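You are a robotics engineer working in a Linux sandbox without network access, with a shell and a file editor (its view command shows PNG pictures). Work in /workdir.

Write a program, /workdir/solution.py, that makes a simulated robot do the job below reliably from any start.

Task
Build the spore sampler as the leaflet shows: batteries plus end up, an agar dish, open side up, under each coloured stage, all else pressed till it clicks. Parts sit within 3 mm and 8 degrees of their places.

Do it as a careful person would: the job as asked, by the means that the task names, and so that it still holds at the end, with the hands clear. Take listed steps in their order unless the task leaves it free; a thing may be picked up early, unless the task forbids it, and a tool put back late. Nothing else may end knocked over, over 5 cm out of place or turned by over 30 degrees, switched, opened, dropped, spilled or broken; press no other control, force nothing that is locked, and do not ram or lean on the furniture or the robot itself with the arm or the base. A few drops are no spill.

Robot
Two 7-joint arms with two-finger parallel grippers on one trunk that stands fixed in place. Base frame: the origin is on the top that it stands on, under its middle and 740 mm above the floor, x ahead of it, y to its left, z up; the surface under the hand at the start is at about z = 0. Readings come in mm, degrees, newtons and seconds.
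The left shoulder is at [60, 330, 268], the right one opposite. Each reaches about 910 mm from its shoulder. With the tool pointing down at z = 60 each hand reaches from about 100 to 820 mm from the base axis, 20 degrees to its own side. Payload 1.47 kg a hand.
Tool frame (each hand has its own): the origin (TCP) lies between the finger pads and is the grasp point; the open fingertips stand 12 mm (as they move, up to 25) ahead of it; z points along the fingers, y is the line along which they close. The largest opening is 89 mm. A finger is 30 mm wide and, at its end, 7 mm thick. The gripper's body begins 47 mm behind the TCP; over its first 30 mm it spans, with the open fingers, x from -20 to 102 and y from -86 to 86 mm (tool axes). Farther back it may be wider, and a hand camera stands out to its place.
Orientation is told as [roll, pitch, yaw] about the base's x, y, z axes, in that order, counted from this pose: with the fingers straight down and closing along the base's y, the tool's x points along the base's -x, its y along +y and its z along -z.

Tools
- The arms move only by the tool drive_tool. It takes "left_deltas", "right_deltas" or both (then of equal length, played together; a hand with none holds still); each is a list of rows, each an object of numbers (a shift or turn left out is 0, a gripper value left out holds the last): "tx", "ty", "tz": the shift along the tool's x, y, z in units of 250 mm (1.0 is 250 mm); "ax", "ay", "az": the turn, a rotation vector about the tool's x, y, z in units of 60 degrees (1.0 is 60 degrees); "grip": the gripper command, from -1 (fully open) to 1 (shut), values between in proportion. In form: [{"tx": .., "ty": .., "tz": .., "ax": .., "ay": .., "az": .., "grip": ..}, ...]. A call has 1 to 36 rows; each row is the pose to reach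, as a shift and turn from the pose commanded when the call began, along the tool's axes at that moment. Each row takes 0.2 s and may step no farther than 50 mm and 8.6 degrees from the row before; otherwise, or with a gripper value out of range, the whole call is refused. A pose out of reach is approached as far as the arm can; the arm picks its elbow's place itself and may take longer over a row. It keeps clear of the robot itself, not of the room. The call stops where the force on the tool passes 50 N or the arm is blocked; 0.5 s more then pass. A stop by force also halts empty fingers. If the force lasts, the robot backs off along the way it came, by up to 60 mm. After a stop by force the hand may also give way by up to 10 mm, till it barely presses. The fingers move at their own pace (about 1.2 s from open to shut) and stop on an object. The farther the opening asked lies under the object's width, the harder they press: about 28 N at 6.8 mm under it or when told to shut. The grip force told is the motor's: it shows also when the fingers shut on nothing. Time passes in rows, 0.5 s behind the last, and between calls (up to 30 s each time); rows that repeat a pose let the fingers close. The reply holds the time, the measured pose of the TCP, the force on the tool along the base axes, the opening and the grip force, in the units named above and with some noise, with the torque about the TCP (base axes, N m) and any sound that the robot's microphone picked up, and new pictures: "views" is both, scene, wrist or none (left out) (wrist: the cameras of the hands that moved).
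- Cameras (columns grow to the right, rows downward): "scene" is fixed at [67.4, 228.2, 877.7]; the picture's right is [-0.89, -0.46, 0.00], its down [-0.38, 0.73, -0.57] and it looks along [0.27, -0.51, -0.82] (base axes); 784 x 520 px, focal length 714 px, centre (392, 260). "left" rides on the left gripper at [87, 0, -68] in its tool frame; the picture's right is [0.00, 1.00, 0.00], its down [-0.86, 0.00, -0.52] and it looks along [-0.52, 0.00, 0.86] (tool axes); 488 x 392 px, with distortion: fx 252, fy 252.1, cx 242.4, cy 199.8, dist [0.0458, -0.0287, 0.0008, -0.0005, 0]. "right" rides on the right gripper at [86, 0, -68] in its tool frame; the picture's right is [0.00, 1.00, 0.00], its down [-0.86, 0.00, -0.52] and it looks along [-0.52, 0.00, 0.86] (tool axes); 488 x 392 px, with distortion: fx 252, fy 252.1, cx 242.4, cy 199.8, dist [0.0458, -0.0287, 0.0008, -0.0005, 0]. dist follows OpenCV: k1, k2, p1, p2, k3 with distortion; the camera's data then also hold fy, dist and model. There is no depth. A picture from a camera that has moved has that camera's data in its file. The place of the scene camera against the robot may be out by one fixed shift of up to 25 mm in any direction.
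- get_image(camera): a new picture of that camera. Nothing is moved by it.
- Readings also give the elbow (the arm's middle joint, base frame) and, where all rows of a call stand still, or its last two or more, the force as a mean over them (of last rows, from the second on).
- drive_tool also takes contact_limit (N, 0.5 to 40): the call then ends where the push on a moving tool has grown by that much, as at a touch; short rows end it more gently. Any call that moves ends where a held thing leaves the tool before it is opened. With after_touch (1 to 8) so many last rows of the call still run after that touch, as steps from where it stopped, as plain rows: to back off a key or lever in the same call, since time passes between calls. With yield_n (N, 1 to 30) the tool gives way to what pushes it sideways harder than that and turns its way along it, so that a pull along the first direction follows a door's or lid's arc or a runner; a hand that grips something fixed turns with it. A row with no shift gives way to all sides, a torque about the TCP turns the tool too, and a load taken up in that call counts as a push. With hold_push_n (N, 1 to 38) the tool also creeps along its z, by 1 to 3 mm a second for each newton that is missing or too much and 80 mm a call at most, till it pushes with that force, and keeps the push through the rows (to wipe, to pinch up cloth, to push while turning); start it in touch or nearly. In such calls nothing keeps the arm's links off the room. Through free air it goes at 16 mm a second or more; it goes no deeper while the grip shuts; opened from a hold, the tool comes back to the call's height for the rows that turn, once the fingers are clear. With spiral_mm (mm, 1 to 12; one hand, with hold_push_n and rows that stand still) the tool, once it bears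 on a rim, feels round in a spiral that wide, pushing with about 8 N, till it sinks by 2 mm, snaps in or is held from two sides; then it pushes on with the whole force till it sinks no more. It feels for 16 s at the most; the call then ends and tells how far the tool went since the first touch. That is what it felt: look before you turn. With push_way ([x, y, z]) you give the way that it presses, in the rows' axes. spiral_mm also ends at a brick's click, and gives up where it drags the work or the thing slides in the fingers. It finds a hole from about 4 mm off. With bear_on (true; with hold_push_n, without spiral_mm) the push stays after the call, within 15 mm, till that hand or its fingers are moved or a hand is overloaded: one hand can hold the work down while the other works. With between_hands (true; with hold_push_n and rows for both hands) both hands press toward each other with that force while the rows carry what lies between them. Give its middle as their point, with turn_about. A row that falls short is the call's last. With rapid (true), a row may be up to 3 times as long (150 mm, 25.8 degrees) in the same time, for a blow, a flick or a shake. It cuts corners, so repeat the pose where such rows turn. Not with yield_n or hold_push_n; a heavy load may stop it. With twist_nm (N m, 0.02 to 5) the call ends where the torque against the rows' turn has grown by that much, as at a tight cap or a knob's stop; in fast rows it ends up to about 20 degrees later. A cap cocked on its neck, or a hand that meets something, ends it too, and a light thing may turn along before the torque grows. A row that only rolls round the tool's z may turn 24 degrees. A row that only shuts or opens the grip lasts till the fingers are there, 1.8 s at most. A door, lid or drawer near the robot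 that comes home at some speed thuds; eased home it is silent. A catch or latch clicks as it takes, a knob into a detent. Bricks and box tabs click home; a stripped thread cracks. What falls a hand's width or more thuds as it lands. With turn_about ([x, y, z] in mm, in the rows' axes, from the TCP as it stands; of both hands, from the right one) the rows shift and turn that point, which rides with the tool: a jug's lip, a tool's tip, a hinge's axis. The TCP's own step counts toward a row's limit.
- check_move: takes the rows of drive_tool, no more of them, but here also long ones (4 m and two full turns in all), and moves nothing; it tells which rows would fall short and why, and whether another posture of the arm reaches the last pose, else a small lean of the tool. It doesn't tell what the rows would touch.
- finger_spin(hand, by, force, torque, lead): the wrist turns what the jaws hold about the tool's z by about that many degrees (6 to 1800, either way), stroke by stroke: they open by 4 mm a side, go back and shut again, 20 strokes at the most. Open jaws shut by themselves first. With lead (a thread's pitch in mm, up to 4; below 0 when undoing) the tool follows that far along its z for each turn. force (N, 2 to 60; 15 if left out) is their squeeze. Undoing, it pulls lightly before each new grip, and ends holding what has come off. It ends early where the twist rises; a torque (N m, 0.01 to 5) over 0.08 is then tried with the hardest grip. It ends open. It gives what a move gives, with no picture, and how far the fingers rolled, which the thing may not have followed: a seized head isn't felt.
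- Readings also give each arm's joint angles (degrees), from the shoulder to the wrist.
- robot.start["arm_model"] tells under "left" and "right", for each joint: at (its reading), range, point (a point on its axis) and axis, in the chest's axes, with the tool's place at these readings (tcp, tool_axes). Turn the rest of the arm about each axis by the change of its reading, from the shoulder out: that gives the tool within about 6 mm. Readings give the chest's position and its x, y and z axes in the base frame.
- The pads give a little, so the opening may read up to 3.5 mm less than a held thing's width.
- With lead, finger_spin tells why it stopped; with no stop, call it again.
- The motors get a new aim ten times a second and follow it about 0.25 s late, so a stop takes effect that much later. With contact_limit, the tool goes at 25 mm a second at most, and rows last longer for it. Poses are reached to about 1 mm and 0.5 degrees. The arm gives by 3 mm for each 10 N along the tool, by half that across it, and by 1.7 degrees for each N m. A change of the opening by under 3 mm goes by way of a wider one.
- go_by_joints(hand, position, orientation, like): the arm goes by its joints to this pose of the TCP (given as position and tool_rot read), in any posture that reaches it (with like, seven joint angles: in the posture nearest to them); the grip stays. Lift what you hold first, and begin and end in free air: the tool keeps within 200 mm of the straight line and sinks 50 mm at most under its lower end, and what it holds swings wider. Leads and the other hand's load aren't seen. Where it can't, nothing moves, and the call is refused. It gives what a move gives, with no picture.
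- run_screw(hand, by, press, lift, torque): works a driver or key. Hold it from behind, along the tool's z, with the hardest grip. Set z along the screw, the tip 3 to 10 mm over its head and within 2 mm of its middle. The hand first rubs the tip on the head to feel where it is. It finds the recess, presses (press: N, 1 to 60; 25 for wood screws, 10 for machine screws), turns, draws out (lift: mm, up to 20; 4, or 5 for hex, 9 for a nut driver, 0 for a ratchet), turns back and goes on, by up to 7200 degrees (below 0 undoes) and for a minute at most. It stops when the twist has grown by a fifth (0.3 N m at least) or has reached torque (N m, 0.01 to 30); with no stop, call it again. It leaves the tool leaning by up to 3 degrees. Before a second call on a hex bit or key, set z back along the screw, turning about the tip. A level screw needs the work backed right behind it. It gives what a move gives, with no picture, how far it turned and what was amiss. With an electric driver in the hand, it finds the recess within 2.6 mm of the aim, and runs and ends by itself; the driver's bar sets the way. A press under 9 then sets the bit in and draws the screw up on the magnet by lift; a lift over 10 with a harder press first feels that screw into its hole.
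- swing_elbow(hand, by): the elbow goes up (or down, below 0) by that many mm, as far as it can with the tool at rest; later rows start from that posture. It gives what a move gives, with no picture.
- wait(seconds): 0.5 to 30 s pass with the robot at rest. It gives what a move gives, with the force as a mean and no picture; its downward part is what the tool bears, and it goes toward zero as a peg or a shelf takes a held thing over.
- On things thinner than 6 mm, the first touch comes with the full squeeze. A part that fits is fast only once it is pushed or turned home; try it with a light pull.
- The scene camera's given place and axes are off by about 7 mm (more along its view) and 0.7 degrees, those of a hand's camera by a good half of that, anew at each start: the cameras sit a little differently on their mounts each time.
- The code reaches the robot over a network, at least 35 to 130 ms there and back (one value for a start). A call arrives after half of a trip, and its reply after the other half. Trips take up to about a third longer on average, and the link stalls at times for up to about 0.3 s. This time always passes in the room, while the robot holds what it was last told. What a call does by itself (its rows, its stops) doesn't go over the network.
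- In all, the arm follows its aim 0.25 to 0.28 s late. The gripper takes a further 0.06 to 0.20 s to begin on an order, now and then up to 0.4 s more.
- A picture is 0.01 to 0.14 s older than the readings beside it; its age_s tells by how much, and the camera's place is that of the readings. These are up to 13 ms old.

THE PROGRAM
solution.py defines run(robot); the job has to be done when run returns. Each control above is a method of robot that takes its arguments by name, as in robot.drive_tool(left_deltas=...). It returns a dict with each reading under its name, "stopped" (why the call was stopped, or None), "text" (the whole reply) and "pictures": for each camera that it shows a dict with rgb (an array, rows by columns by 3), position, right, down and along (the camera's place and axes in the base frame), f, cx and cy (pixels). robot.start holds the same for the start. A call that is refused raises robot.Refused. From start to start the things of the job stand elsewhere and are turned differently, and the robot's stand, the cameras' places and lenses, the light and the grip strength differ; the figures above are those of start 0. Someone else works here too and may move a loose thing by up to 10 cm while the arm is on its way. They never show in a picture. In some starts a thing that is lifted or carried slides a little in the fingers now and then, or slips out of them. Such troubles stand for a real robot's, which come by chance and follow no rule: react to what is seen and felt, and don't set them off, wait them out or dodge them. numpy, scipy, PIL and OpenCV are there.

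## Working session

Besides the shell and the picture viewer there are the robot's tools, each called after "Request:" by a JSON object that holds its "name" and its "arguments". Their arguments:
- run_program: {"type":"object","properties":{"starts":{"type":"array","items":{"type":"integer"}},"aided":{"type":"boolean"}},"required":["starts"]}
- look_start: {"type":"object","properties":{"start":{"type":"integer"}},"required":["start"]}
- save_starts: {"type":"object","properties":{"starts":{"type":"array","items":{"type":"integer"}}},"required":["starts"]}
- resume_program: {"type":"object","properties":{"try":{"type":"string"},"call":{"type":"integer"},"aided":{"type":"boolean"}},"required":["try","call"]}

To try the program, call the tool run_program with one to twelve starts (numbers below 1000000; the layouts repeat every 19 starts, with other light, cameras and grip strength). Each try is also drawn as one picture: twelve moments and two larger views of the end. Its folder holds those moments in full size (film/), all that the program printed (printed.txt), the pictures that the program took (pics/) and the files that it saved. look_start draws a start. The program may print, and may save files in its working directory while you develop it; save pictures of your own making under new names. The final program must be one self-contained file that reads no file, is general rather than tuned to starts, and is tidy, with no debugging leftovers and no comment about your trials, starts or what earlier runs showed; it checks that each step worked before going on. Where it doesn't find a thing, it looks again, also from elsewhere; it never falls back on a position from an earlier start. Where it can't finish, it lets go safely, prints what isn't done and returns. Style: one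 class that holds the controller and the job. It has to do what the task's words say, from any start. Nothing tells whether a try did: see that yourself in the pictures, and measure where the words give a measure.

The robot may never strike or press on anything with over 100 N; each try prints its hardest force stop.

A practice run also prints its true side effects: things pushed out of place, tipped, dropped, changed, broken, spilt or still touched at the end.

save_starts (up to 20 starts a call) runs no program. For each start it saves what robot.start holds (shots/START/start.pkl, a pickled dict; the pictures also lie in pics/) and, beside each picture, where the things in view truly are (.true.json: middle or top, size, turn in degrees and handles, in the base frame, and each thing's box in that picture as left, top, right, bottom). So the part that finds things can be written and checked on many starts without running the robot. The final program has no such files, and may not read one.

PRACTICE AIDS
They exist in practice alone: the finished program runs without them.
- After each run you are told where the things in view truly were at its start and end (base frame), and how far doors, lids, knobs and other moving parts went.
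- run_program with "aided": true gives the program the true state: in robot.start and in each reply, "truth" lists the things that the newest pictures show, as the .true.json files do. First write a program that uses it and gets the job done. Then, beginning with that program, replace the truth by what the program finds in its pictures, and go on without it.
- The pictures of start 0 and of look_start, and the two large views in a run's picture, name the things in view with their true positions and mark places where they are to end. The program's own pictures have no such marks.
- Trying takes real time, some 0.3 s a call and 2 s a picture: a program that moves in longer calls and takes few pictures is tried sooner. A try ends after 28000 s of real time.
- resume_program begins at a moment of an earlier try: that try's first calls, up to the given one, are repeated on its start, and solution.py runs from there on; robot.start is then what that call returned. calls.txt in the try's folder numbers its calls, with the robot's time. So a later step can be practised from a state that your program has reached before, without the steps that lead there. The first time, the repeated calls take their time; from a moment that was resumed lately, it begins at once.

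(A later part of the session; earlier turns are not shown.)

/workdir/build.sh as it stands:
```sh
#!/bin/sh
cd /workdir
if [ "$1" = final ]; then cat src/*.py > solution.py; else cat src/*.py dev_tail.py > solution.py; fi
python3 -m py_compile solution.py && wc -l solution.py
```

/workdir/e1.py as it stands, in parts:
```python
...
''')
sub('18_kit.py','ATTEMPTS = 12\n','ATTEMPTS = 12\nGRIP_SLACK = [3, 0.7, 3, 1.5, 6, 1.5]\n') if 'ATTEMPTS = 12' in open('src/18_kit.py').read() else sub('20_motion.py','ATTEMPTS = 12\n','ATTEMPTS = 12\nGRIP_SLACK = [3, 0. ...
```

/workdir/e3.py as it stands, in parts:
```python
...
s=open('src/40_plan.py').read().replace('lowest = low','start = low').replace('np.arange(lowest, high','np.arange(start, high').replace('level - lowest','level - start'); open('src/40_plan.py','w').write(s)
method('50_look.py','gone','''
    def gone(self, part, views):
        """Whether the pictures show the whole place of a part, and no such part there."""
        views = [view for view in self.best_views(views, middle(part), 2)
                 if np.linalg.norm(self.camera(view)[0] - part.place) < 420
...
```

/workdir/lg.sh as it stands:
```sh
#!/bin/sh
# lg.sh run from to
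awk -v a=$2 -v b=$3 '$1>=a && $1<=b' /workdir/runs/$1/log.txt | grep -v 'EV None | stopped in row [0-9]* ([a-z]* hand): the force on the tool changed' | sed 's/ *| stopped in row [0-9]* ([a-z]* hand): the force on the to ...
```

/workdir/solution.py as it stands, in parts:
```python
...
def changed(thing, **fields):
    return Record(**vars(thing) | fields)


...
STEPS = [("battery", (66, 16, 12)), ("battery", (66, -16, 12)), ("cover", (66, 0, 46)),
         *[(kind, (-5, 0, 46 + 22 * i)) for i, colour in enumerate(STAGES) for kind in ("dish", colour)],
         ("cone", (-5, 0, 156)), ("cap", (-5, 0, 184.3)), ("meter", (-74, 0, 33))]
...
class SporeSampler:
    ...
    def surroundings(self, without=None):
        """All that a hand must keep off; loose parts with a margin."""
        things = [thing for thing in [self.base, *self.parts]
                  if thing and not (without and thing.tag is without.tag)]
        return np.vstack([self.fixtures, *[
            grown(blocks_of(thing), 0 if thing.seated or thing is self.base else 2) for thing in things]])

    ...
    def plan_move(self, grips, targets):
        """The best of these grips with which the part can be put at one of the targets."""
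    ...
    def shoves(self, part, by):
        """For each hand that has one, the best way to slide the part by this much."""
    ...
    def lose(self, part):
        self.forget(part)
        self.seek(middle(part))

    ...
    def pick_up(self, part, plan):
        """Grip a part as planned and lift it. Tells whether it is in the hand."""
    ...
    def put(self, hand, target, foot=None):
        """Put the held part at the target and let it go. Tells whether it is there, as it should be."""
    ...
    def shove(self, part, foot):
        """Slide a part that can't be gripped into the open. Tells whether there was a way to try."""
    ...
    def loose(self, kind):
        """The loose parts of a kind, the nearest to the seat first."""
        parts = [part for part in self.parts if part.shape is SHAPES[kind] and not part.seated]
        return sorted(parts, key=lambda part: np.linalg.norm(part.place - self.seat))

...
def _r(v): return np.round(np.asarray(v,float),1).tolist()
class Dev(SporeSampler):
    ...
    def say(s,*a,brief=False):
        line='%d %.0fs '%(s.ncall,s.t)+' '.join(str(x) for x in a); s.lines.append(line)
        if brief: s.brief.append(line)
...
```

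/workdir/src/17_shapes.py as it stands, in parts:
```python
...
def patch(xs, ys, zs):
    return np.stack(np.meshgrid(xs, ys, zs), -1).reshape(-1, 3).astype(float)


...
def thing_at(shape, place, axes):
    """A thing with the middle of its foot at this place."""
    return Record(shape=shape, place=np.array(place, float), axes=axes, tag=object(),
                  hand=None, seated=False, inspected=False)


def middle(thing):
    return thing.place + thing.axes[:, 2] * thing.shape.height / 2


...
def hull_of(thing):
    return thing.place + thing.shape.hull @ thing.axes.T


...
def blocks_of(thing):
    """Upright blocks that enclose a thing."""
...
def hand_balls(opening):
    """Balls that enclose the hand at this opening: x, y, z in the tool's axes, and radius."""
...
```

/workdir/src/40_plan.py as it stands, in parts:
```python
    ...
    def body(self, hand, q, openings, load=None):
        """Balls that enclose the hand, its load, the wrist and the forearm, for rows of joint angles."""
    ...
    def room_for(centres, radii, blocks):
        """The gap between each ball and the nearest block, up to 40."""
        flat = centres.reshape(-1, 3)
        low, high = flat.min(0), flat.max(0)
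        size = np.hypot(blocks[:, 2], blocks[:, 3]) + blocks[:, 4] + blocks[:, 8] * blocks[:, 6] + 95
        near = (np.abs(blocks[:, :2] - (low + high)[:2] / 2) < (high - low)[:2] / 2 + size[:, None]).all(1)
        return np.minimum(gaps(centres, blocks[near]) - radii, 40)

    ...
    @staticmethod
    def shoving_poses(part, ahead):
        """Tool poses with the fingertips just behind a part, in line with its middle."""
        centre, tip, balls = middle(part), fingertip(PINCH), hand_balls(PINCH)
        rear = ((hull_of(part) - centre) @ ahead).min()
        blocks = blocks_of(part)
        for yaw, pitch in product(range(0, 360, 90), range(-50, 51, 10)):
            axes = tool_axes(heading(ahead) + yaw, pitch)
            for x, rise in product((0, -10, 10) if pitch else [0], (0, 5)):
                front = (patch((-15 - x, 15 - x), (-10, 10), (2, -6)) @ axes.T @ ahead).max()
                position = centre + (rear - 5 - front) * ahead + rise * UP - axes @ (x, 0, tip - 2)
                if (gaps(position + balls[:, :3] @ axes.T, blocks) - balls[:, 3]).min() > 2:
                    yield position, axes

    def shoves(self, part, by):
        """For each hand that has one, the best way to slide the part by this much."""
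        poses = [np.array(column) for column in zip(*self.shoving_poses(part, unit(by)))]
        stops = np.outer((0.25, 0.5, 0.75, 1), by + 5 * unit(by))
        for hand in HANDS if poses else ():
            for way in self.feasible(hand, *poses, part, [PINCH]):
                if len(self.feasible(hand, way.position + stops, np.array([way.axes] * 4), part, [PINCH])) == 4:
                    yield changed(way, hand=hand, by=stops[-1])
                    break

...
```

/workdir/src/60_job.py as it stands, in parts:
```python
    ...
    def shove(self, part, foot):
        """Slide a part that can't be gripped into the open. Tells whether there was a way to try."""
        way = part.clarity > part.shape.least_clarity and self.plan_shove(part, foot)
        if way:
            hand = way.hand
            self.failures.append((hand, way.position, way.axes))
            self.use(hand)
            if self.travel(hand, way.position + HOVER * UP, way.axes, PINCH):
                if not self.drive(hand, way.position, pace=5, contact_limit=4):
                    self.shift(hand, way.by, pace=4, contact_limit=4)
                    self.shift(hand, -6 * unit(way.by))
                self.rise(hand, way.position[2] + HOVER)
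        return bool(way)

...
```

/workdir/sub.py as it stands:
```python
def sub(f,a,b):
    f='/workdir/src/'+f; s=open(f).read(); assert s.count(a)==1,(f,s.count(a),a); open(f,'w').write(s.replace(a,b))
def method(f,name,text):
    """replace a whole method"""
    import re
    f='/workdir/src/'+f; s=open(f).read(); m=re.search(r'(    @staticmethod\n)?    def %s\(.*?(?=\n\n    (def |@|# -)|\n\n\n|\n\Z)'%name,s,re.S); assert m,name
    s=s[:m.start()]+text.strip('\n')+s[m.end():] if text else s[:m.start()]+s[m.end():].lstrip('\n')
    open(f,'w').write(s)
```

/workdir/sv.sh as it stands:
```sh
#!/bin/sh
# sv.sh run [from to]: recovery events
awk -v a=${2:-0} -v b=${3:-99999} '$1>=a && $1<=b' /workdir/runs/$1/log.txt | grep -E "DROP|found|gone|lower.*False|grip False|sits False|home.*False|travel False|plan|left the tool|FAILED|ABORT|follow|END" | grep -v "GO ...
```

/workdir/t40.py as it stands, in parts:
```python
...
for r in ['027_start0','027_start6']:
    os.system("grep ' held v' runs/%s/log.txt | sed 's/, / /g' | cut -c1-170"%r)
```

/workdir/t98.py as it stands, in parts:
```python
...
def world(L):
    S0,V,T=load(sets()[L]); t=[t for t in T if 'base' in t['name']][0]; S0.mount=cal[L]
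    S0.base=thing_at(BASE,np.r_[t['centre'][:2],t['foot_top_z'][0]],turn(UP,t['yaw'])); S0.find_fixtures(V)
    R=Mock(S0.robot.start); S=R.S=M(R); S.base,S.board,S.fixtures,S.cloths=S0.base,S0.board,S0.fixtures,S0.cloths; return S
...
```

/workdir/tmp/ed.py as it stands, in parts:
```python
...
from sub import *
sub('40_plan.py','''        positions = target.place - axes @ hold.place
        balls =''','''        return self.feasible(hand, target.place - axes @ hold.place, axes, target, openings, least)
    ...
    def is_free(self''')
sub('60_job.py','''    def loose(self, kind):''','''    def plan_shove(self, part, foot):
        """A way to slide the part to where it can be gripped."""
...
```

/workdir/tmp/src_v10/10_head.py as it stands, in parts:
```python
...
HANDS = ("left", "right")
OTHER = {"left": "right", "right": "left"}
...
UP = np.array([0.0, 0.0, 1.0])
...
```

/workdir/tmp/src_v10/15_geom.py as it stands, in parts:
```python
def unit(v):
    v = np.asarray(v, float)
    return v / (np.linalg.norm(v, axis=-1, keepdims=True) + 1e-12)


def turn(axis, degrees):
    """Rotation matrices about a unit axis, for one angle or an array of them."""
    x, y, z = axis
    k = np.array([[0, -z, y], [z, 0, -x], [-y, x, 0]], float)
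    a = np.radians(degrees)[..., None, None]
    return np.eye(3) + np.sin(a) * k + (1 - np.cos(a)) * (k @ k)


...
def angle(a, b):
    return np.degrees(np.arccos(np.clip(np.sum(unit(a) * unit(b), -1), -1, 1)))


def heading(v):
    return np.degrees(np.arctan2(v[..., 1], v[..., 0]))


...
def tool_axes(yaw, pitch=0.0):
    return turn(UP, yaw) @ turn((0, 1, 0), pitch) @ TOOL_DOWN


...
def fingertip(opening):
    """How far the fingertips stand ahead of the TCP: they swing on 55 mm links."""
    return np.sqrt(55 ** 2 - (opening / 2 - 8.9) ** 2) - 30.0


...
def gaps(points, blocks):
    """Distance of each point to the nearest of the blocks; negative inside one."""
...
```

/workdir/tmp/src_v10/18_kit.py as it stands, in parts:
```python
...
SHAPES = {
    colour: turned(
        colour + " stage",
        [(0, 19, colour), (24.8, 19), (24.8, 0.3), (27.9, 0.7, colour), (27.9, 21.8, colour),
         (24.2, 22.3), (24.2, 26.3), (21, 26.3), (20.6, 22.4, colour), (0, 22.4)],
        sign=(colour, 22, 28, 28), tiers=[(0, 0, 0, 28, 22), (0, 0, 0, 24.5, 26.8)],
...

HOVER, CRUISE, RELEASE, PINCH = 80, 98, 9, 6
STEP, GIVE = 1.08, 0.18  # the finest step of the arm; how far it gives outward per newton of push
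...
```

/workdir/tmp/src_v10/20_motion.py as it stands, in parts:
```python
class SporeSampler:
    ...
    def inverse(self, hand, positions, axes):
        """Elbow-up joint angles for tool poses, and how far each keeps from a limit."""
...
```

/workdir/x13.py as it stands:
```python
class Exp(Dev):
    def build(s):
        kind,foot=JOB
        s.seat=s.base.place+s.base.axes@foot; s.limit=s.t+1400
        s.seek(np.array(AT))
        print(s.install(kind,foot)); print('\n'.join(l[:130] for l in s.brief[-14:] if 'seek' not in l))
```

Request:
{"name": "resume_program", "arguments": {"try": "042_start52", "call": 154, "aided": true}}

```text
start 52: the program ran to its end; ended at 570 s after 193 calls; force stops 0; side effects: none; picture: runs/049_start52/film.png
truly, at the start (base frame, mm): sampler base middle [393.0, -80.0, 35.0], turned -90.0 degrees; agar dish middle [252.0, -234.0, 17.0], turned -7.0 degrees; agar dish middle [542.0, -366.0, 13.0], turned -13.0 degrees; agar dish middle [411.0, -296.0, 17.0], turned -18.0 degrees; agar dish middle [297.0, -107.0, 17.0], turned -9.0 degrees; agar dish middle [155.0, -185.0, 8.0], turned -132.0 degrees; sampler battery middle [295.0, -167.0, 34.0], turned 6.0 degrees; sampler battery middle [328.0, -364.0, 34.0], turned -17.0 degrees; purple jet stage middle [303.0, 79.0, 23.0], turned -122.0 degrees; blue jet stage middle [468.0, 205.0, 23.0], turned -90.0 degrees; green jet stage middle [483.0, 115.0, 23.0], turned -90.0 degrees; yellow jet stage middle [211.0, 171.0, 23.0], turned 5.0 degrees; red jet stage middle [292.0, 168.0, 23.0], turned -123.0 degrees; inlet cone middle [203.0, -101.0, 29.0], turned 74.0 degrees; dust cap middle [179.0, 30.0, 13.0], turned -96.0 degrees; flow meter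 middle [246.0, -164.0, 47.0], turned 12.0 degrees
truly, at the end (base frame, mm): sampler base middle [393.0, -80.0, 35.0], turned -90.0 degrees; agar dish middle [252.0, -234.0, 17.0], turned -7.0 degrees; agar dish middle [542.0, -366.0, 13.0], turned -12.0 degrees; agar dish middle [411.0, -296.0, 17.0], turned -18.0 degrees; agar dish middle [297.0, -107.0, 17.0], turned -9.0 degrees; agar dish middle [155.0, -185.0, 8.0], turned -132.0 degrees; sampler battery middle [377.0, -147.0, 46.0], turned -162.0 degrees; sampler battery middle [409.0, -146.0, 46.0], turned -18.0 degrees; purple jet stage middle [301.0, 79.0, 23.0], turned -123.0 degrees; blue jet stage middle [468.0, 205.0, 23.0], turned -90.0 degrees; green jet stage middle [483.0, 115.0, 23.0], turned -90.0 degrees; yellow jet stage middle [211.0, 171.0, 23.0], turned 5.0 degrees; red jet stage middle [292.0, 168.0, 23.0], turned -124.0 degrees; inlet cone middle [203.0, -101.0, 29.0], turned 74.0 degrees; dust cap middle [179.0, 30.0, 13.0], turned -96.0 degrees; flow meter middle [246.0, -164.0, 47.0], turned 12.0 degrees
True
12 286s   EV None | stopped in row 18 (right hand): the force on the tool changed by as much as was asked; the commanded pose now 
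23 300s   found [4, 7] battery [460.6, 71.0, 21.9] tilt 91.0 like 0.50 match 0.81 ERR[-0.6, 0.1, -0.5] tilt90 cpu 4
23 300s plan battery [460.6, 71.0, 21.9] tilt 91 right cost 15.0 lean 88/3 w 26 open 38 seat False cpu 0.6
37 318s   EV None | stopped in row 2 (right hand): the held thing left the tool; the commanded pose is now the measured one w 0.0
77 396s   found [15, 28] battery [526.4, 49.8, 21.2] tilt 90.3 like 0.32 match 0.82 ERR[-0.8, -0.0, -0.9] tilt90 cpu 5
86 418s   found [29, 32] battery [526.6, 50.0, 21.3] tilt 90.3 like 0.49 match 0.79 ERR[-0.7, 0.2, -0.8] tilt90 cpu 4
86 418s plan battery [526.6, 50.0, 21.3] tilt 90 right cost 20.6 lean 90/8 w 50 open 62 seat False cpu 0.7
117 469s plan battery [362.2, 129.8, 21.9] tilt 90 right cost 20.4 lean 45/45 w 26 open 38 seat False cpu 0.5
132 490s   found [39, 42] battery [361.9, 120.1, 21.6] tilt 90.0 like 0.52 match 0.81 ERR[-0.2, -0.2, -0.4] tilt90 cpu 3
132 490s plan battery [361.9, 120.1, 21.6] tilt 90 right cost 20.5 lean 45/45 w 26 open 38 seat False cpu 0.5
```

```bash
cd /workdir && ./lg.sh 049_start52 5 40 | cut -c1-150 | grep -v seek | head -14; cat > tmp/t.py <<'E'
JOB='cone',(-5,0,68); AT=[314,-52,20.]; SHAPES['cone'].clicks=False
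E
cat x13.py >> tmp/t.py; python3 mkres.py 042_start49 144 tmp/t.py
```

```text
8 266s found [0 3] battery [424.1 66.5 22.1] tilt 90.6 like 0.56 match 0.86 ERR[0.0 -0.1 -0.1] tilt90 cpu 4
8 266s == install battery
8 266s plan battery [424.1 66.5 22.1] tilt 91 None cpu 0.5
8 266s plan shove battery [424.1 66.5 22.1] ('right' [95.0 0.0 0.0] 'lean 0 cost 0.6') cpu 3.9
23 300s found [4 7] battery [460.6 71.0 21.9] tilt 91.0 like 0.50 match 0.81 ERR[-0.6 0.1 -0.5] tilt90 cpu 4
23 300s plan battery [460.6 71.0 21.9] tilt 91 right cost 15.0 lean 88/3 w 26 open 38 seat False cpu 0.6
26 308s sight v8 battery [460.7 70.8 21.9] tilt 91.0 like 0.55 match 0.77 ERR[-0.6 -0.1 -0.5] tilt90 moved [0.1 -0.2 0.0]
28 309s sight v9 battery [460.4 70.8 21.9] tilt 91.0 like 0.52 match 0.83 ERR[-0.9 -0.1 -0.5] tilt90 moved [-0.3 -0.0 0.0]
34 316s grip True w 25.5 at [460.3 43.6 41.4]
35 316s gripped v10 battery [460.6 70.9 21.8] tilt 91.0 like 0.52 match 0.83 ERR[0.3 0.0 -0.6] tilt90 change [0.1 0.0 0.1] appears [0.5 -0.5 -0.5] 0.3
37 318s EV None | stopped in row 2 (right hand): the held thing left the tool; the commanded pose is now the measured one w 0.0
call 587
```

Request:
{"name": "resume_program", "arguments": {"try": "042_start49", "call": 587, "aided": true}}

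```text
start 49: the program ran to its end; ended at 1404 s after 299 calls; force stops 0; side effects: none; picture: runs/050_start49/film.png
truly, at the start (base frame, mm): sampler base middle [393.0, -80.0, 35.0], turned -90.0 degrees; agar dish middle [491.0, -165.0, 17.0], turned 43.0 degrees; agar dish middle [195.0, -208.0, 17.0], turned -54.0 degrees; agar dish middle [387.0, -335.0, 17.0], turned -43.0 degrees; agar dish middle [173.0, -281.0, 12.0], turned -45.0 degrees; agar dish middle [297.0, -98.0, 17.0], turned -71.0 degrees; sampler battery middle [148.0, -43.0, 25.0], turned -125.0 degrees; sampler battery middle [572.0, -340.0, 25.0], turned -10.0 degrees; purple jet stage middle [378.0, 81.0, 23.0], turned -49.0 degrees; blue jet stage middle [468.0, 205.0, 23.0], turned -90.0 degrees; green jet stage middle [544.0, 182.0, 19.0], turned -101.0 degrees; yellow jet stage middle [390.0, 201.0, 23.0], turned 23.0 degrees; red jet stage middle [283.0, 129.0, 23.0], turned -13.0 degrees; inlet cone middle [179.0, 164.0, 27.0], turned -62.0 degrees; dust cap middle [299.0, -225.0, 17.0], turned 144.0 degrees; flow meter middle [203.0, -19.0, 47.0], turned -10.0 degrees
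truly, at the end (base frame, mm): sampler base middle [393.0, -80.0, 35.0], turned -90.0 degrees; agar dish middle [388.0, -45.0, 66.0], turned 91.0 degrees; agar dish middle [195.0, -208.0, 17.0], turned -54.0 degrees; agar dish middle [387.0, -335.0, 17.0], turned -44.0 degrees; agar dish middle [172.0, -281.0, 12.0], turned -45.0 degrees; agar dish middle [219.0, -265.0, 17.0], turned 73.0 degrees; blue jet stage middle [468.0, 205.0, 23.0], turned -90.0 degrees; green jet stage middle [545.0, 182.0, 19.0], turned -101.0 degrees; yellow jet stage middle [390.0, 201.0, 23.0], turned 22.0 degrees; red jet stage middle [283.0, 129.0, 23.0], turned -13.0 degrees; inlet cone middle [449.0, 100.0, 27.0], turned 50.0 degrees; dust cap middle [299.0, -225.0, 17.0], turned 144.0 degrees; flow meter middle [203.0, -19.0, 47.0], turned -10.0 degrees; battery cover middle [393.0, -146.0, 66.0], turned 90.0 degrees; red long-sleeved top middle [450.0, -498.0, 28.0]
299 1404s ^^^^^^^
  File "solution.py", line 1127, in fly
    or any(self.go(hand, *stop, angles) for stop, angles in zip(stops[1:], q[1:])))
       ~~~^^^^^^^^^^^^^^^^^^^^^^^^^^^^^^^^^^^^^^^^^^^^^^^^^^^^^^^^^^^^^^^^^^^^^^^^
  File "solution.py", line 1127, in <genexpr>
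    or any(self.go(hand, *stop, angles) for stop, angles in zip(stops[1:], q[1:])))
           ~~~~~~~^^^^^^^^^^^^^^^^^^^^^
  File "solution.py", line 1821, in go
    n=s.ncall; r=super().go(hand,position,axes,q)
                 ~~~~~~~~~~^^^^^^^^^^^^^^^^^^^^^^
  File "solution.py", line 498, in go
    stopped = self.take(self.robot.go_by_joints(
        hand=hand, position=point.tolist(), orientation=angles.tolist(), like=like.tolist()))
  File "solution.py", line 1814, in take
    if s.t>s.limit: s.limit=1e9; raise TimeoutError('dev abort')
                                 ^^^^^^^^^^^^^^^^^^^^^^^^^^^^^^^
TimeoutError: dev abort
```

```bash
cd /workdir && ./sv.sh 050_start49 | head -12
```

```text
8 found [0 3] cone [299 -90 38] tilt 123 l0.34 m0.67 T124 cpu 11
8 plan cone [299 -90 38] tilt 124 right 16 lean 135/12 w 56 seat False cpu 1.1
49 found [10 13] cone [404 99 37] tilt 123 l0.34 m0.68 T124 cpu 8
49 plan cone [404 99 37] tilt 123 right 15 lean 135/12 w 56 seat False cpu 1.1
89 found [20 23] cone [401 99 37] tilt 122 l0.34 m0.70 T124 cpu 8
89 plan cone [401 99 37] tilt 123 right 15 lean 135/12 w 56 seat False cpu 1.0
131 found [30 33] cone [398 99 36] tilt 122 l0.33 m0.69 T124 cpu 8
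131 plan cone [398 99 36] tilt 123 right 15 lean 135/12 w 56 seat False cpu 1.1
160 plan cone [464 99 38] tilt 123 right 37 lean 88/36 w 56 seat True cpu 0.3
234 found [58 71] cone [465 99 37] tilt 122 l0.42 m0.71 T124 cpu 10
243 found [72 75] cone [390 -89 93] tilt 156 l0.32 m0.53 T124 cpu 8
```

```bash
cd /workdir && cat > t99.py <<'E'
from t98 import *
for L,kind,p,a in (8,'dish',(148,-304,0),105),(5,'dish',(132.2,-281,0),125),(10,'dish',(134,-374,0),240):
    S=world(L); part=thing_at(SHAPES[kind],p,np.eye(3)); S.parts=[part]; by=40*turn(UP,a)[:,0]
    P,A=[np.array(c) for c in zip(*S.shoving_poses(part,unit(by)))]
    for h in HANDS:
        rows=[]
        for p_,ax in zip(P,A):
            st=np.vstack([p_+np.outer((0,.25,.5,.75,1),by),p_+np.outer((0,.25,.5,.75,1),by)+80*UP]); q,l=S.inverse(h,st,[ax]*10); c,r=S.body(h,q,[PINCH])
            arm=S.room_for(c,r,S.parked[OTHER[h]]); fl=(np.minimum(gaps(c,blocks_of(S.board)),c[...,2])-r).min()
            if fl>0.5 and l.min()>1: rows.append((arm.min().round(1),int(arm.min(1).argmin()),int(arm.min(0).argmin()),round(angle(ax[:,2],-UP)),round(l.min())))
        print(p,h,[tuple(map(float,x)) for x in sorted(rows)[::-1][:3]])
E
python3 t99.py
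```

```text
(148, -304, 0) left [(-9.1, 5.0, 64.0, 40.0, 41.0), (-16.7, 5.0, 64.0, 40.0, 41.0), (-16.7, 5.0, 64.0, 40.0, 41.0)]
(148, -304, 0) right [(-5.3, 2.0, 37.0, 40.0, 14.0), (-6.5, 2.0, 37.0, 30.0, 5.0), (-12.9, 2.0, 37.0, 40.0, 13.0)]
(132.2, -281, 0) left [(-8.2, 2.0, 37.0, 40.0, 40.0), (-13.0, 5.0, 64.0, 30.0, 35.0), (-15.8, 2.0, 37.0, 40.0, 40.0)]
(132.2, -281, 0) right [(-8.2, 2.0, 37.0, 40.0, 13.0), (-9.4, 2.0, 37.0, 30.0, 4.0), (-15.9, 2.0, 37.0, 40.0, 12.0)]
(134, -374, 0) left [(-46.4, 9.0, 64.0, 40.0, 22.0), (-47.8, 9.0, 64.0, 40.0, 22.0), (-52.8, 9.0, 64.0, 40.0, 22.0)]
(134, -374, 0) right [(-9.9, 2.0, 5.0, 40.0, 13.0), (-11.2, 2.0, 5.0, 30.0, 4.0), (-17.6, 2.0, 5.0, 40.0, 12.0)]
```

```bash
cd /workdir && python3 - <<'E'
from sub import *
method('40_plan.py','shoving_poses','''    def shoving_poses(part, ahead):
        """Tool poses with the shut fingers' tips just behind a part, in line with its middle."""
        centre, tip, balls = middle(part), fingertip(SHUT), hand_balls(SHUT)
        rear = ((hull_of(part) - centre) @ ahead).min()
        blocks = blocks_of(part)
        for (yaw, trail), pitch in product(((0, 0), (180, 0), *product((90, -90), (0, 45))), range(-45, 46, 15)):
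            axes = turn(np.cross(ahead, UP), trail) @ tool_axes(heading(ahead) + yaw, pitch)
            for x, rise in product((0, -10, 10), (0, 5)):
                front = (patch((-15 - x, 15 - x), (-8, 8), (2, -6)) @ axes.T @ ahead).max()
                position = centre + (rear - 5 - front) * ahead + rise * UP - axes @ (x, 0, tip - 2)
                if (gaps(position + balls[:, :3] @ axes.T, blocks) - balls[:, 3]).min() > 2:
                    yield position, axes
''')
sub('40_plan.py','*poses, part, [PINCH])','*poses, part, [SHUT])')
sub('40_plan.py','* 4), part, [PINCH])','* 4), part, [SHUT])')
sub('60_job.py','way.position + HOVER * UP, way.axes, PINCH)','way.position + HOVER * UP, way.axes, SHUT)')
sub('18_kit.py','HOVER, CRUISE, RELEASE, PINCH = 80, 98, 9, 6','HOVER, CRUISE, RELEASE, PINCH, SHUT = 80, 98, 9, 6, 1')
E
sed -n '/@staticmethod/,+1p' src/40_plan.py | grep def; time python3 t98.py | grep -v '^[0-9]' | sed 's/ [0-9]*:0[P-]//g'
```

```text
    def room_for(centres, radii, blocks):
    def holds(part, leans):Traceback (most recent call last):
  File "/workdir/t98.py", line 18, in <module>
    m=displaced(part,by); o.append('%d:%d%s'%(a,len(list(S.shoves(part,by))),'P' if S.plan_upright(m,S.grips(m),(-5,0,46)) else '-'))
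                                                    ~~~~^^^^^^^^^^^^^^^^^^^
  File "sol", line 1070, in shoves
TypeError: SporeSampler.shoving_poses() takes 2 positional arguments but 3 were given

real	0m1.549s
user	0m1.648s
sys	0m0.177s
```

```bash
cd /workdir && sed -i 's/^    def shoving_poses/    @staticmethod\n    def shoving_poses/' src/40_plan.py; time python3 t98.py | grep -v '^[0-9]' | sed 's/ [0-9]*:0[P-]//g'
```

```text
   35
   35 120:1P 135:1P 300:2P
   35 90:1P 105:1P 270:2- 285:2P 300:1P
   35 60:1P 240:1P
   35
   35
   35 90:1P 105:1P 255:1- 270:2P 285:2P 300:1P
real	0m29.846s
user	0m30.046s
sys	0m0.504s
```

```bash
cd /workdir && cat > x14.py <<'E'

STEPS[:]=[STEPS[3],STEPS[2],STEPS[4]]
_survey=Dev.survey
def survey(s):
    _survey(s); s.seat=s.base.place+s.base.axes@(-5,0,46); c=s.arms['right'].shoulder*(1,1,0); keep=[]
    for kind,r in ('dish',87),('cover',98),('purple',None):
        if not s.loose(kind): continue
        part=min(s.loose(kind),key=lambda p:np.linalg.norm(p.place-c))
        if not part.inspected: s.lose(part); part=min(s.loose(kind),key=lambda p:np.linalg.norm(p.place-c))
        C=[]
        for b in range(-80,81,10) if r else range(-200,201,25):
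            goal=c+r*turn(UP,b)[:,0] if r else np.r_[s.fixtures[-2,0]-90-31,s.fixtures[-2,1]+b,9]
            for a in range(0,360,30):
                by=55*turn(UP,a)[:,0]; q=changed(part,place=goal-by,axes=turn(UP,b if r else 0),inspected=True)
                blocks=np.vstack([s.surroundings(part),s.cloths,blocks_of(s.board)])
                room=gaps(hull_of(q)+3*UP+np.linspace(0,by,6)[:,None],blocks).min(1)
                if room.min()>1 and room[0]>10: C.append((-room[0],len(C),q,by))
        grips=s.grips(part)
        for _,_,q,by in sorted(C)[:12]:
            plan=s.plan_move(grips,[q]); ways=plan and list(s.shoves(q,by))
            if ways: break
        else: s.say('no setup',kind,brief=True); continue
        if s.pick_up(part,plan) and s.put(plan.hand,q):
            w=min(ways,key=lambda w:w.cost); s.plan_shove=lambda *a: w; s.shove(q,None); del s.plan_shove
            s.say('AIMED',kind,_r(q.place+by),brief=True); s.lose(q)
            p=min(s.loose(kind),key=lambda p:np.linalg.norm(p.place-q.place-by)); keep.append(p.place)
    if keep:
        s.loose=lambda k: [p for p in Dev.loose(s,k) if k!='dish' or np.linalg.norm(p.place-keep[0])<75]
    return True
Dev.survey=survey; Dev.limit=900
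E
./build.sh && cat x14.py >> solution.py
```

```text
1922 solution.py
```

Request:
{"name": "run_program", "arguments": {"starts": [10,15,12], "aided": true}}

```text
start 10: the program ran to its end; ended at 246 s after 141 calls; force stops 0; side effects: none; picture: runs/051_start10/film.png
truly, at the start (base frame, mm): sampler base middle [393.0, -180.0, 35.0], turned -90.0 degrees; agar dish middle [344.0, -550.0, 8.0], turned -88.0 degrees; agar dish middle [459.0, -366.0, 17.0], turned -94.0 degrees; agar dish middle [225.0, -376.0, 17.0], turned -141.0 degrees; agar dish middle [492.0, -272.0, 17.0], turned 163.0 degrees; sampler battery middle [281.0, -315.0, 34.0], turned -178.0 degrees; sampler battery middle [394.0, -460.0, 34.0], turned 18.0 degrees; purple jet stage middle [397.0, -12.0, 23.0], turned -126.0 degrees; blue jet stage middle [468.0, 105.0, 23.0], turned -90.0 degrees; green jet stage middle [260.0, -114.0, 23.0], turned 112.0 degrees; yellow jet stage middle [378.0, 105.0, 23.0], turned -90.0 degrees; red jet stage middle [158.0, -160.0, 14.0], turned -67.0 degrees; inlet cone middle [175.0, 45.0, 26.0], turned -131.0 degrees; dust cap middle [191.0, -230.0, 17.0], turned 69.0 degrees; flow meter middle [155.0, -27.0, 38.0], turned -58.0 degrees; battery cover middle [373.0, -374.0, 20.0], turned 65.0 degrees
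truly, at the end (base frame, mm): sampler base middle [393.0, -180.0, 35.0], turned -90.0 degrees; agar dish middle [344.0, -550.0, 8.0], turned -88.0 degrees; agar dish middle [459.0, -366.0, 17.0], turned -94.0 degrees; agar dish middle [225.0, -376.0, 17.0], turned -141.0 degrees; agar dish middle [492.0, -272.0, 17.0], turned 163.0 degrees; sampler battery middle [281.0, -315.0, 34.0], turned -178.0 degrees; sampler battery middle [394.0, -460.0, 34.0], turned 18.0 degrees; purple jet stage middle [397.0, -12.0, 23.0], turned -126.0 degrees; blue jet stage middle [468.0, 105.0, 23.0], turned -90.0 degrees; green jet stage middle [260.0, -114.0, 23.0], turned 112.0 degrees; yellow jet stage middle [378.0, 105.0, 23.0], turned -90.0 degrees; red jet stage middle [158.0, -160.0, 14.0], turned -67.0 degrees; inlet cone middle [175.0, 45.0, 26.0], turned -131.0 degrees; dust cap middle [191.0, -230.0, 17.0], turned 69.0 degrees; flow meter middle [155.0, -27.0, 38.0], turned -58.0 degrees; battery cover middle [56.0, -438.0, 11.0], turned 91.0 degrees
Not fitted: agar dish, battery cover, purple stage
141 246s END t 246 net 0 pops 0
66 132s seek [106.4, -460.2, 7.5] {'dish': 1}
74 147s   found [28, 30] agar dish [140.2, -529.7, 0.0] tilt 0.0 like 0.82 match 0.72 ERR[0.2, -0.7, -0.5] tilt0 cpu 0
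109 197s AIMED cover [76.9, -426.4, 0.0]
109 197s seek [49.4, -474.0, 10.6] {'cover': 1}
121 215s   found [36, 39] battery cover [55.8, -438.8, 0.0] tilt 0.0 like 0.75 match 0.77 ERR[-0.2, -0.8, -0.4] tilt0 cpu 1
121 215s no setup purple
121 215s seek [392.5, -180.6, 9.1] {}
130 230s seek [392.5, -180.6, 9.1] {}
138 239s FAILED dish

t 246 calls 141 pics 48 cpu 15 net 0 pops 0

start 15: the program ran to its end; ended at 410 s after 274 calls; force stops 0; side effects: none; picture: runs/051_start15/film.png
truly, at the start (base frame, mm): sampler base middle [393.0, -130.0, 35.0], turned -90.0 degrees; agar dish middle [494.0, -144.0, 17.0], turned 69.0 degrees; agar dish middle [456.0, -292.0, 17.0], turned 159.0 degrees; agar dish middle [260.0, -371.0, 17.0], turned 74.0 degrees; agar dish middle [200.0, -301.0, 17.0], turned 122.0 degrees; agar dish middle [378.0, -334.0, 17.0], turned 167.0 degrees; sampler battery middle [227.0, -97.0, 34.0], turned 51.0 degrees; sampler battery middle [302.0, -73.0, 34.0], turned -121.0 degrees; purple jet stage middle [380.0, 48.0, 23.0], turned 115.0 degrees; blue jet stage middle [480.0, 89.0, 23.0], turned -61.0 degrees; green jet stage middle [271.0, 151.0, 23.0], turned 57.0 degrees; yellow jet stage middle [380.0, 136.0, 23.0], turned -120.0 degrees; red jet stage middle [175.0, 11.0, 20.0], turned -81.0 degrees; inlet cone middle [167.0, -173.0, 25.0], turned -5.0 degrees; dust cap middle [228.0, -188.0, 17.0], turned -95.0 degrees; flow meter middle [271.0, -179.0, 47.0], turned -94.0 degrees
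truly, at the end (base frame, mm): sampler base middle [393.0, -130.0, 35.0], turned -90.0 degrees; agar dish middle [494.0, -144.0, 17.0], turned 69.0 degrees; agar dish middle [456.0, -292.0, 17.0], turned 159.0 degrees; agar dish middle [260.0, -371.0, 17.0], turned 74.0 degrees; agar dish middle [393.0, -126.0, 63.0], turned 147.0 degrees; agar dish middle [378.0, -334.0, 17.0], turned 167.0 degrees; sampler battery middle [227.0, -97.0, 34.0], turned 51.0 degrees; sampler battery middle [302.0, -73.0, 34.0], turned -121.0 degrees; purple jet stage middle [393.0, -125.0, 69.0], turned 104.0 degrees; blue jet stage middle [480.0, 89.0, 23.0], turned -61.0 degrees; green jet stage middle [271.0, 151.0, 23.0], turned 57.0 degrees; yellow jet stage middle [380.0, 136.0, 23.0], turned -120.0 degrees; red jet stage middle [175.0, 11.0, 20.0], turned -81.0 degrees; inlet cone middle [167.0, -173.0, 25.0], turned -5.0 degrees; dust cap middle [228.0, -188.0, 17.0], turned -95.0 degrees; flow meter middle [271.0, -179.0, 47.0], turned -94.0 degrees
The spore sampler is built.
274 410s END t 410 net 2 pops 0
96 165s AIMED dish [75.1, -415.7, 0.0]
96 165s seek [75.1, -470.7, 7.5] {'dish': 1}
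103 179s   found [31, 33] agar dish [75.3, -464.1, 0.0] tilt 0.0 like 0.45 match 0.98 ERR[-0.7, 0.9, -0.5] tilt0 cpu 0
120 201s   held v37 battery cover [50.3, -186.5, 71.1] tilt 15.8 like 0.72 match 0.85  change [5.1, 0.1, 6.5] 15.7 deg
140 240s AIMED cover [77.0, -233.5, 0.0]
140 240s seek [49.5, -185.9, 10.6] {'cover': 1}
152 264s   found [39, 42] battery cover [55.8, -222.1, 0.0] tilt 0.0 like 0.72 match 0.78
t 410 calls 274 pics 59 cpu 16 net 2 pops 0

start 12: the program ran to its end; ended at 396 s after 264 calls; force stops 0; side effects: none; picture: runs/051_start12/film.png
truly, at the start (base frame, mm): sampler base middle [393.0, -280.0, 35.0], turned -90.0 degrees; agar dish middle [535.0, -551.0, 14.0], turned 82.0 degrees; agar dish middle [53.0, -545.0, 8.0], turned -87.0 degrees; agar dish middle [314.0, -304.0, 17.0], turned -50.0 degrees; agar dish middle [162.0, -641.0, 8.0], turned 113.0 degrees; agar dish middle [449.0, -473.0, 17.0], turned -150.0 degrees; sampler battery middle [228.0, -487.0, 34.0], turned 37.0 degrees; sampler battery middle [193.0, -334.0, 34.0], turned -17.0 degrees; purple jet stage middle [213.0, -22.0, 23.0], turned 125.0 degrees; blue jet stage middle [502.0, 4.0, 23.0], turned -123.0 degrees; green jet stage middle [483.0, -85.0, 23.0], turned -90.0 degrees; yellow jet stage middle [408.0, 0.0, 23.0], turned 180.0 degrees; red jet stage middle [380.0, -103.0, 23.0], turned -137.0 degrees; inlet cone middle [227.0, -129.0, 29.0], turned -135.0 degrees; dust cap middle [326.0, -494.0, 17.0], turned 72.0 degrees; flow meter middle [153.0, -224.0, 38.0], turned -172.0 degrees
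truly, at the end (base frame, mm): sampler base middle [393.0, -280.0, 35.0], turned -90.0 degrees; agar dish middle [535.0, -551.0, 14.0], turned 81.0 degrees; agar dish middle [392.0, -275.0, 63.0], turned 14.0 degrees; agar dish middle [314.0, -304.0, 17.0], turned -50.0 degrees; agar dish middle [162.0, -641.0, 8.0], turned 113.0 degrees; agar dish middle [449.0, -473.0, 17.0], turned -150.0 degrees; sampler battery middle [228.0, -487.0, 34.0], turned 37.0 degrees; sampler battery middle [193.0, -334.0, 34.0], turned -17.0 degrees; purple jet stage middle [393.0, -275.0, 69.0], turned 65.0 degrees; blue jet stage middle [502.0, 4.0, 23.0], turned -123.0 degrees; green jet stage middle [483.0, -85.0, 23.0], turned -90.0 degrees; yellow jet stage middle [408.0, 0.0, 23.0], turned 180.0 degrees; red jet stage middle [380.0, -103.0, 23.0], turned -137.0 degrees; inlet cone middle [227.0, -129.0, 29.0], turned -134.0 degrees; dust cap middle [326.0, -494.0, 17.0], turned 73.0 degrees; flow meter middle [153.0, -224.0, 38.0], turned -172.0 degrees
The spore sampler is built.
264 396s END t 396 net 2 pops 0
60 105s survey base [392.7, -279.5, 8.7] yaw -90 match 0.97 missing {} cpu 15
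96 165s AIMED dish [75.1, -415.7, 0.0]
96 165s seek [75.1, -470.7, 7.5] {'dish': 1}
103 180s   found [30, 32] agar dish [74.5, -463.1, 0.0] tilt 0.0 like 0.54 match 0.93 ERR[-0.5, -0.1, -0.5] tilt0 cpu 0
144 242s AIMED cover [77.0, -233.5, 0.0]
144 242s seek [49.5, -185.9, 10.6] {'cover': 1}
156 268s   found [38, 41] battery cover [50.4, -221.5, 0.0] tilt 0.0 like 0.71 match 0.72  cpu 1
156 268s no setup purple
264 396
t 396 calls 264 pics 58 cpu 21 net 2 pops 0
```

```bash
cd /workdir && for s in 10 15 12; do echo == $s; grep -E "AIMED|found|plan|no setup|END|FAIL|Error|back out" runs/051_start$s/log.txt | sed 's/, / /g; s/  */ /g; s/\.[0-9] / /g; s/\.[0-9]\]/]/g; s/ like.*//; s/ cost.*cpu/ cpu/' | cut -c1-110 | head -24; done
```

```text
== 10
74 147s found [28 30] agar dish [140 -529 0] tilt 0
109 197s AIMED cover [76 -426 0]
121 215s found [36 39] battery cover [55 -438 0] tilt 0
121 215s no setup purple
138 239s FAILED dish
141 246s END t 246 net 0 pops 0
== 15
96 165s AIMED dish [75 -415 0]
103 179s found [31 33] agar dish [75 -464 0] tilt 0
140 240s AIMED cover [77 -233 0]
152 264s found [39 42] battery cover [55 -222 0] tilt 0
152 264s no setup purple
152 264s plan agar dish [75 -464 0] tilt 0 right cpu 0.4
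187 314s plan battery cover [55 -222 0] tilt 0 right cpu 0.1
231 362s plan purple stage [380 48 9] tilt 0 right cpu 0.2
274 410s END t 410 net 2 pops 0
== 12
20 38s GO refused left [-40 760 380] it found no way there; nothing moved
96 165s AIMED dish [75 -415 0]
103 180s found [30 32] agar dish [74 -463 0] tilt 0
144 242s AIMED cover [77 -233 0]
156 268s found [38 41] battery cover [50 -221 0] tilt 0
156 268s no setup purple
156 268s plan agar dish [74 -463 0] tilt 0 right cpu 0.4
189 309s plan battery cover [50 -221 0] tilt 0 right cpu 0.1
221 349s plan purple stage [212 -21 9] tilt 0 right cpu 0.3
264 396s END t 396 net 2 pops 0
```

```bash
cd /workdir && awk '$1>=88 && $1<=97' runs/051_start15/log.txt | cut -c1-260; sed -n '88,97p' runs/051_start15/calls.txt | tr '\n' ';'; echo; awk '$1>=132 && $1<=140' runs/051_start15/log.txt | cut -c1-260; cat > t99.py <<'E'
from t98 import *
S=world(15); part=thing_at(SHAPES['dish'],(75,-470.7,0),np.eye(3)); S.parts=[part]
for w in S.shoves(part,np.array([0,55.,0])):
    print(w.hand,w.cost,w.axes.round(2)); print((w.position+patch((-15,15),(-7.5,7.5),fingertip(1))@w.axes.T-part.place).round(1))
E
python3 t99.py
```

```text
94 162s   EV None | stopped in row 8 (right hand): the force on the tool changed by as much as was asked; the commanded pose now l w 0.3
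96 165s AIMED dish [75.1, -415.7, 0.0]
96 165s seek [75.1, -470.7, 7.5] {'dish': 1}
88 152.1 s drive_tool;89 153.1 s drive_tool;90 154.2 s go_by_joints;91 155.8 s drive_tool;92 156.5 s drive_tool;93 160.3 s drive_tool;94 162.5 s drive_tool;95 163.2 s drive_tool;96 165.0 s drive_tool;97 169.0 s go_by_joints;
140 240s AIMED cover [77.0, -233.5, 0.0]
140 240s seek [49.5, -185.9, 10.6] {'cover': 1}
right 4.440152816116108 [[-0.  -1.   0. ]
 [-0.9  0.   0.5]
 [-0.5  0.  -0.9]]
[[  7.5 -24.6  23.3]
 [  7.5 -50.6   8.3]
 [ -7.5 -24.6  23.3]
 [ -7.5 -50.6   8.3]]
```

```bash
cd /workdir && python3 - <<'E'
from sub import *
method('40_plan.py','shoving_poses','''    @staticmethod
    def shoving_poses(part, ahead):
        """Tool poses with the leading edge of the shut fingers just behind a part, in line with its middle."""
        centre, balls, blocks = middle(part), hand_balls(SHUT), blocks_of(part)
        behind = centre + (((hull_of(part) - centre) @ ahead).min() - 5) * ahead
        for yaw, trail, lean in product(range(0, 360, 90), (0, 25, 50), range(-45, 46, 15)):
            upright = tool_axes(heading(ahead) + yaw)
            axes = turn(np.cross(ahead, UP), trail) @ turn(ahead, lean) @ upright
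            for x, rise in product((0, -10, 10) if yaw % 180 else [0], (0, 4)):
                edge = ahead @ upright * (15, 7.5, 0) + (x, 0, fingertip(SHUT) - 2)
                position = behind + rise * UP - axes @ edge
                if (gaps(position + balls[:, :3] @ axes.T, blocks) - balls[:, 3]).min() > 2:
                    yield position, axes
''')
E
time python3 t98.py | grep -v '^[0-9]' | sed 's/ [0-9]*:0[P-]//g'; python3 t99.py; sed -i "s/    if keep:/    if len(keep)>1:/; s/('cover',98),('purple',None)/('cover',88)/; s/('dish',87)/('dish',86)/; s/for b in range(-80,81,10) if r/for b in range(-40,41,10) if r/" x14.py; ./build.sh && cat x14.py >> solution.py
```

```text
   35
   35 120:1P 135:2P 300:2P 315:2P
   35 300:2P
   35
   35
   35
   35 90:1P 105:1P 270:1P 285:1P
right 4.656976868978469 [[-1.   0.  -0.3]
 [-0.1  0.9  0.4]
 [ 0.2  0.4 -0.9]]
[[  4.3 -36.8   2.2]
 [-24.7 -40.1   9.3]
 [  4.3 -23.2   8.6]
 [-24.7 -26.5  15.6]]
1922 solution.py
real	0m28.636s
user	0m29.016s
sys	0m0.420s
```

Request:
{"name": "run_program", "arguments": {"starts": [15,12], "aided": true}}

```text
start 15: the program ran to its end; ended at 325 s after 233 calls; force stops 0; side effects: none; picture: runs/052_start15/film.png
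truly, at the start (base frame, mm): sampler base middle [393.0, -130.0, 35.0], turned -90.0 degrees; agar dish middle [494.0, -144.0, 17.0], turned 69.0 degrees; agar dish middle [456.0, -292.0, 17.0], turned 159.0 degrees; agar dish middle [260.0, -371.0, 17.0], turned 74.0 degrees; agar dish middle [200.0, -301.0, 17.0], turned 122.0 degrees; agar dish middle [378.0, -334.0, 17.0], turned 167.0 degrees; sampler battery middle [227.0, -97.0, 34.0], turned 51.0 degrees; sampler battery middle [302.0, -73.0, 34.0], turned -121.0 degrees; purple jet stage middle [380.0, 48.0, 23.0], turned 115.0 degrees; blue jet stage middle [480.0, 89.0, 23.0], turned -61.0 degrees; green jet stage middle [271.0, 151.0, 23.0], turned 57.0 degrees; yellow jet stage middle [380.0, 136.0, 23.0], turned -120.0 degrees; red jet stage middle [175.0, 11.0, 20.0], turned -81.0 degrees; inlet cone middle [167.0, -173.0, 25.0], turned -5.0 degrees; dust cap middle [228.0, -188.0, 17.0], turned -95.0 degrees; flow meter middle [271.0, -179.0, 47.0], turned -94.0 degrees
truly, at the end (base frame, mm): sampler base middle [393.0, -130.0, 35.0], turned -90.0 degrees; agar dish middle [393.0, -124.0, 63.0], turned 84.0 degrees; agar dish middle [456.0, -292.0, 17.0], turned 159.0 degrees; agar dish middle [260.0, -371.0, 17.0], turned 74.0 degrees; agar dish middle [116.0, -389.0, 8.0], turned 59.0 degrees; agar dish middle [378.0, -334.0, 17.0], turned 167.0 degrees; sampler battery middle [227.0, -97.0, 34.0], turned 51.0 degrees; sampler battery middle [302.0, -73.0, 34.0], turned -121.0 degrees; purple jet stage middle [393.0, -125.0, 69.0], turned 119.0 degrees; blue jet stage middle [480.0, 89.0, 23.0], turned -61.0 degrees; green jet stage middle [271.0, 151.0, 23.0], turned 57.0 degrees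; yellow jet stage middle [380.0, 136.0, 23.0], turned -120.0 degrees; red jet stage middle [175.0, 11.0, 20.0], turned -81.0 degrees; inlet cone middle [167.0, -173.0, 25.0], turned -5.0 degrees; dust cap middle [228.0, -188.0, 17.0], turned -95.0 degrees; flow meter middle [271.0, -179.0, 47.0], turned -94.0 degrees
The spore sampler is built.
233 325s END t 325 net 2 pops 0
98 166s AIMED dish [125.9, -385.3, 0.0]
98 166s seek [125.9, -440.3, 7.5] {'dish': 1}
110 180s   found [31, 34] agar dish [115.9, -388.4, 0.0] tilt 0.0 like 0.67 match 0.74 ERR[-0.1, 0.6, -0.5] tilt0 cpu 0
110 180s no setup cover
146 219s seek [220.1, -516.8, 10.6] {'cover': 1}
156 232s   found [43, 46] battery cover [130.0, -540.6, 0.0] tilt 0.0 like 0.77 match 0.78  cpu 1
156 232s seek [130.0, -540.6, 10.6] {'cover': 1}
164 241s   found [47, 50] battery cover [129.6, -540.6, 0.0] tilt 0.0 like
t 325 calls 233 pics 61 cpu 15 net 2 pops 0

start 12: the program ran to its end; ended at 306 s after 210 calls; force stops 0; side effects: none; picture: runs/052_start12/film.png
truly, at the start (base frame, mm): sampler base middle [393.0, -280.0, 35.0], turned -90.0 degrees; agar dish middle [535.0, -551.0, 14.0], turned 82.0 degrees; agar dish middle [53.0, -545.0, 8.0], turned -87.0 degrees; agar dish middle [314.0, -304.0, 17.0], turned -50.0 degrees; agar dish middle [162.0, -641.0, 8.0], turned 113.0 degrees; agar dish middle [449.0, -473.0, 17.0], turned -150.0 degrees; sampler battery middle [228.0, -487.0, 34.0], turned 37.0 degrees; sampler battery middle [193.0, -334.0, 34.0], turned -17.0 degrees; purple jet stage middle [213.0, -22.0, 23.0], turned 125.0 degrees; blue jet stage middle [502.0, 4.0, 23.0], turned -123.0 degrees; green jet stage middle [483.0, -85.0, 23.0], turned -90.0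 degrees; yellow jet stage middle [408.0, 0.0, 23.0], turned 180.0 degrees; red jet stage middle [380.0, -103.0, 23.0], turned -137.0 degrees; inlet cone middle [227.0, -129.0, 29.0], turned -135.0 degrees; dust cap middle [326.0, -494.0, 17.0], turned 72.0 degrees; flow meter middle [153.0, -224.0, 38.0], turned -172.0 degrees
truly, at the end (base frame, mm): sampler base middle [393.0, -280.0, 35.0], turned -90.0 degrees; agar dish middle [535.0, -551.0, 14.0], turned 81.0 degrees; agar dish middle [392.0, -275.0, 63.0], turned -36.0 degrees; agar dish middle [162.0, -641.0, 8.0], turned 113.0 degrees; agar dish middle [449.0, -473.0, 17.0], turned -150.0 degrees; sampler battery middle [228.0, -487.0, 34.0], turned 37.0 degrees; sampler battery middle [193.0, -334.0, 34.0], turned -17.0 degrees; purple jet stage middle [393.0, -275.0, 69.0], turned 110.0 degrees; blue jet stage middle [502.0, 4.0, 23.0], turned -123.0 degrees; green jet stage middle [483.0, -85.0, 23.0], turned -90.0 degrees; yellow jet stage middle [408.0, 0.0, 23.0], turned 180.0 degrees; red jet stage middle [380.0, -103.0, 23.0], turned -137.0 degrees; dust cap middle [326.0, -494.0, 17.0], turned 72.0 degrees; battery cover middle [392.0, -346.0, 66.0], turned -90.0 degrees
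The spore sampler is built.
210 306s END t 306 net 2 pops 0
95 167s AIMED dish [125.9, -385.3, 0.0]
95 167s seek [125.9, -440.3, 7.5] {'dish': 1}
107 181s   found [30, 33] agar dish [118.3, -386.8, 0.0] tilt 0.0 like 0.62 match 0.57 ERR[0.3, 0.2, -0.5] tilt0 cpu 0
107 181s no setup cover
210 306s END t 306 net 2 pops 0
t 306 calls 210 pics 50 cpu 14 net 2 pops 0
```

```bash
cd /workdir && for s in 15 12; do echo == $s; grep -E "AIMED|found|plan|no setup|END|FAIL|Error|back out" runs/052_start$s/log.txt | sed 's/, / /g; s/  */ /g; s/\.[0-9] / /g; s/\.[0-9]\]/]/g; s/ like.*//; s/ cost.*cpu/ cpu/' | cut -c1-110 | head -24; done
```

```text
== 15
98 166s AIMED dish [125 -385 0]
110 180s found [31 34] agar dish [115 -388 0] tilt 0
110 180s no setup cover
110 180s plan agar dish [494 -144 9] tilt 0 right cpu 0.2
140 214s plan battery cover [220 -516 0] tilt 0 right cpu 0.4
156 232s found [43 46] battery cover [130 -540 0] tilt 0
164 241s found [47 50] battery cover [129 -540 0] tilt 0
164 241s plan battery cover [129 -540 0] tilt 0 right cpu 0.3
194 280s plan purple stage [380 48 9] tilt 0 right cpu 0.2
233 325s END t 325 net 2 pops 0
== 12
95 167s AIMED dish [125 -385 0]
107 181s found [30 33] agar dish [118 -386 0] tilt 0
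107 181s no setup cover
107 181s plan agar dish [313 -303 9] tilt 0 left cpu 0.3
138 220s plan battery cover [257 -549 9] tilt 0 right cpu 0.4
173 264s plan purple stage [212 -22 9] tilt 0 right cpu 0.3
210 306s END t 306 net 2 pops 0
```

```bash
cd /workdir && awk 'length>120 {print FILENAME": "FNR}' src/*; ./build.sh && rm -rf tmp/src_v11 && cp -r src tmp/src_v11
```

```text
1922 solution.py
```

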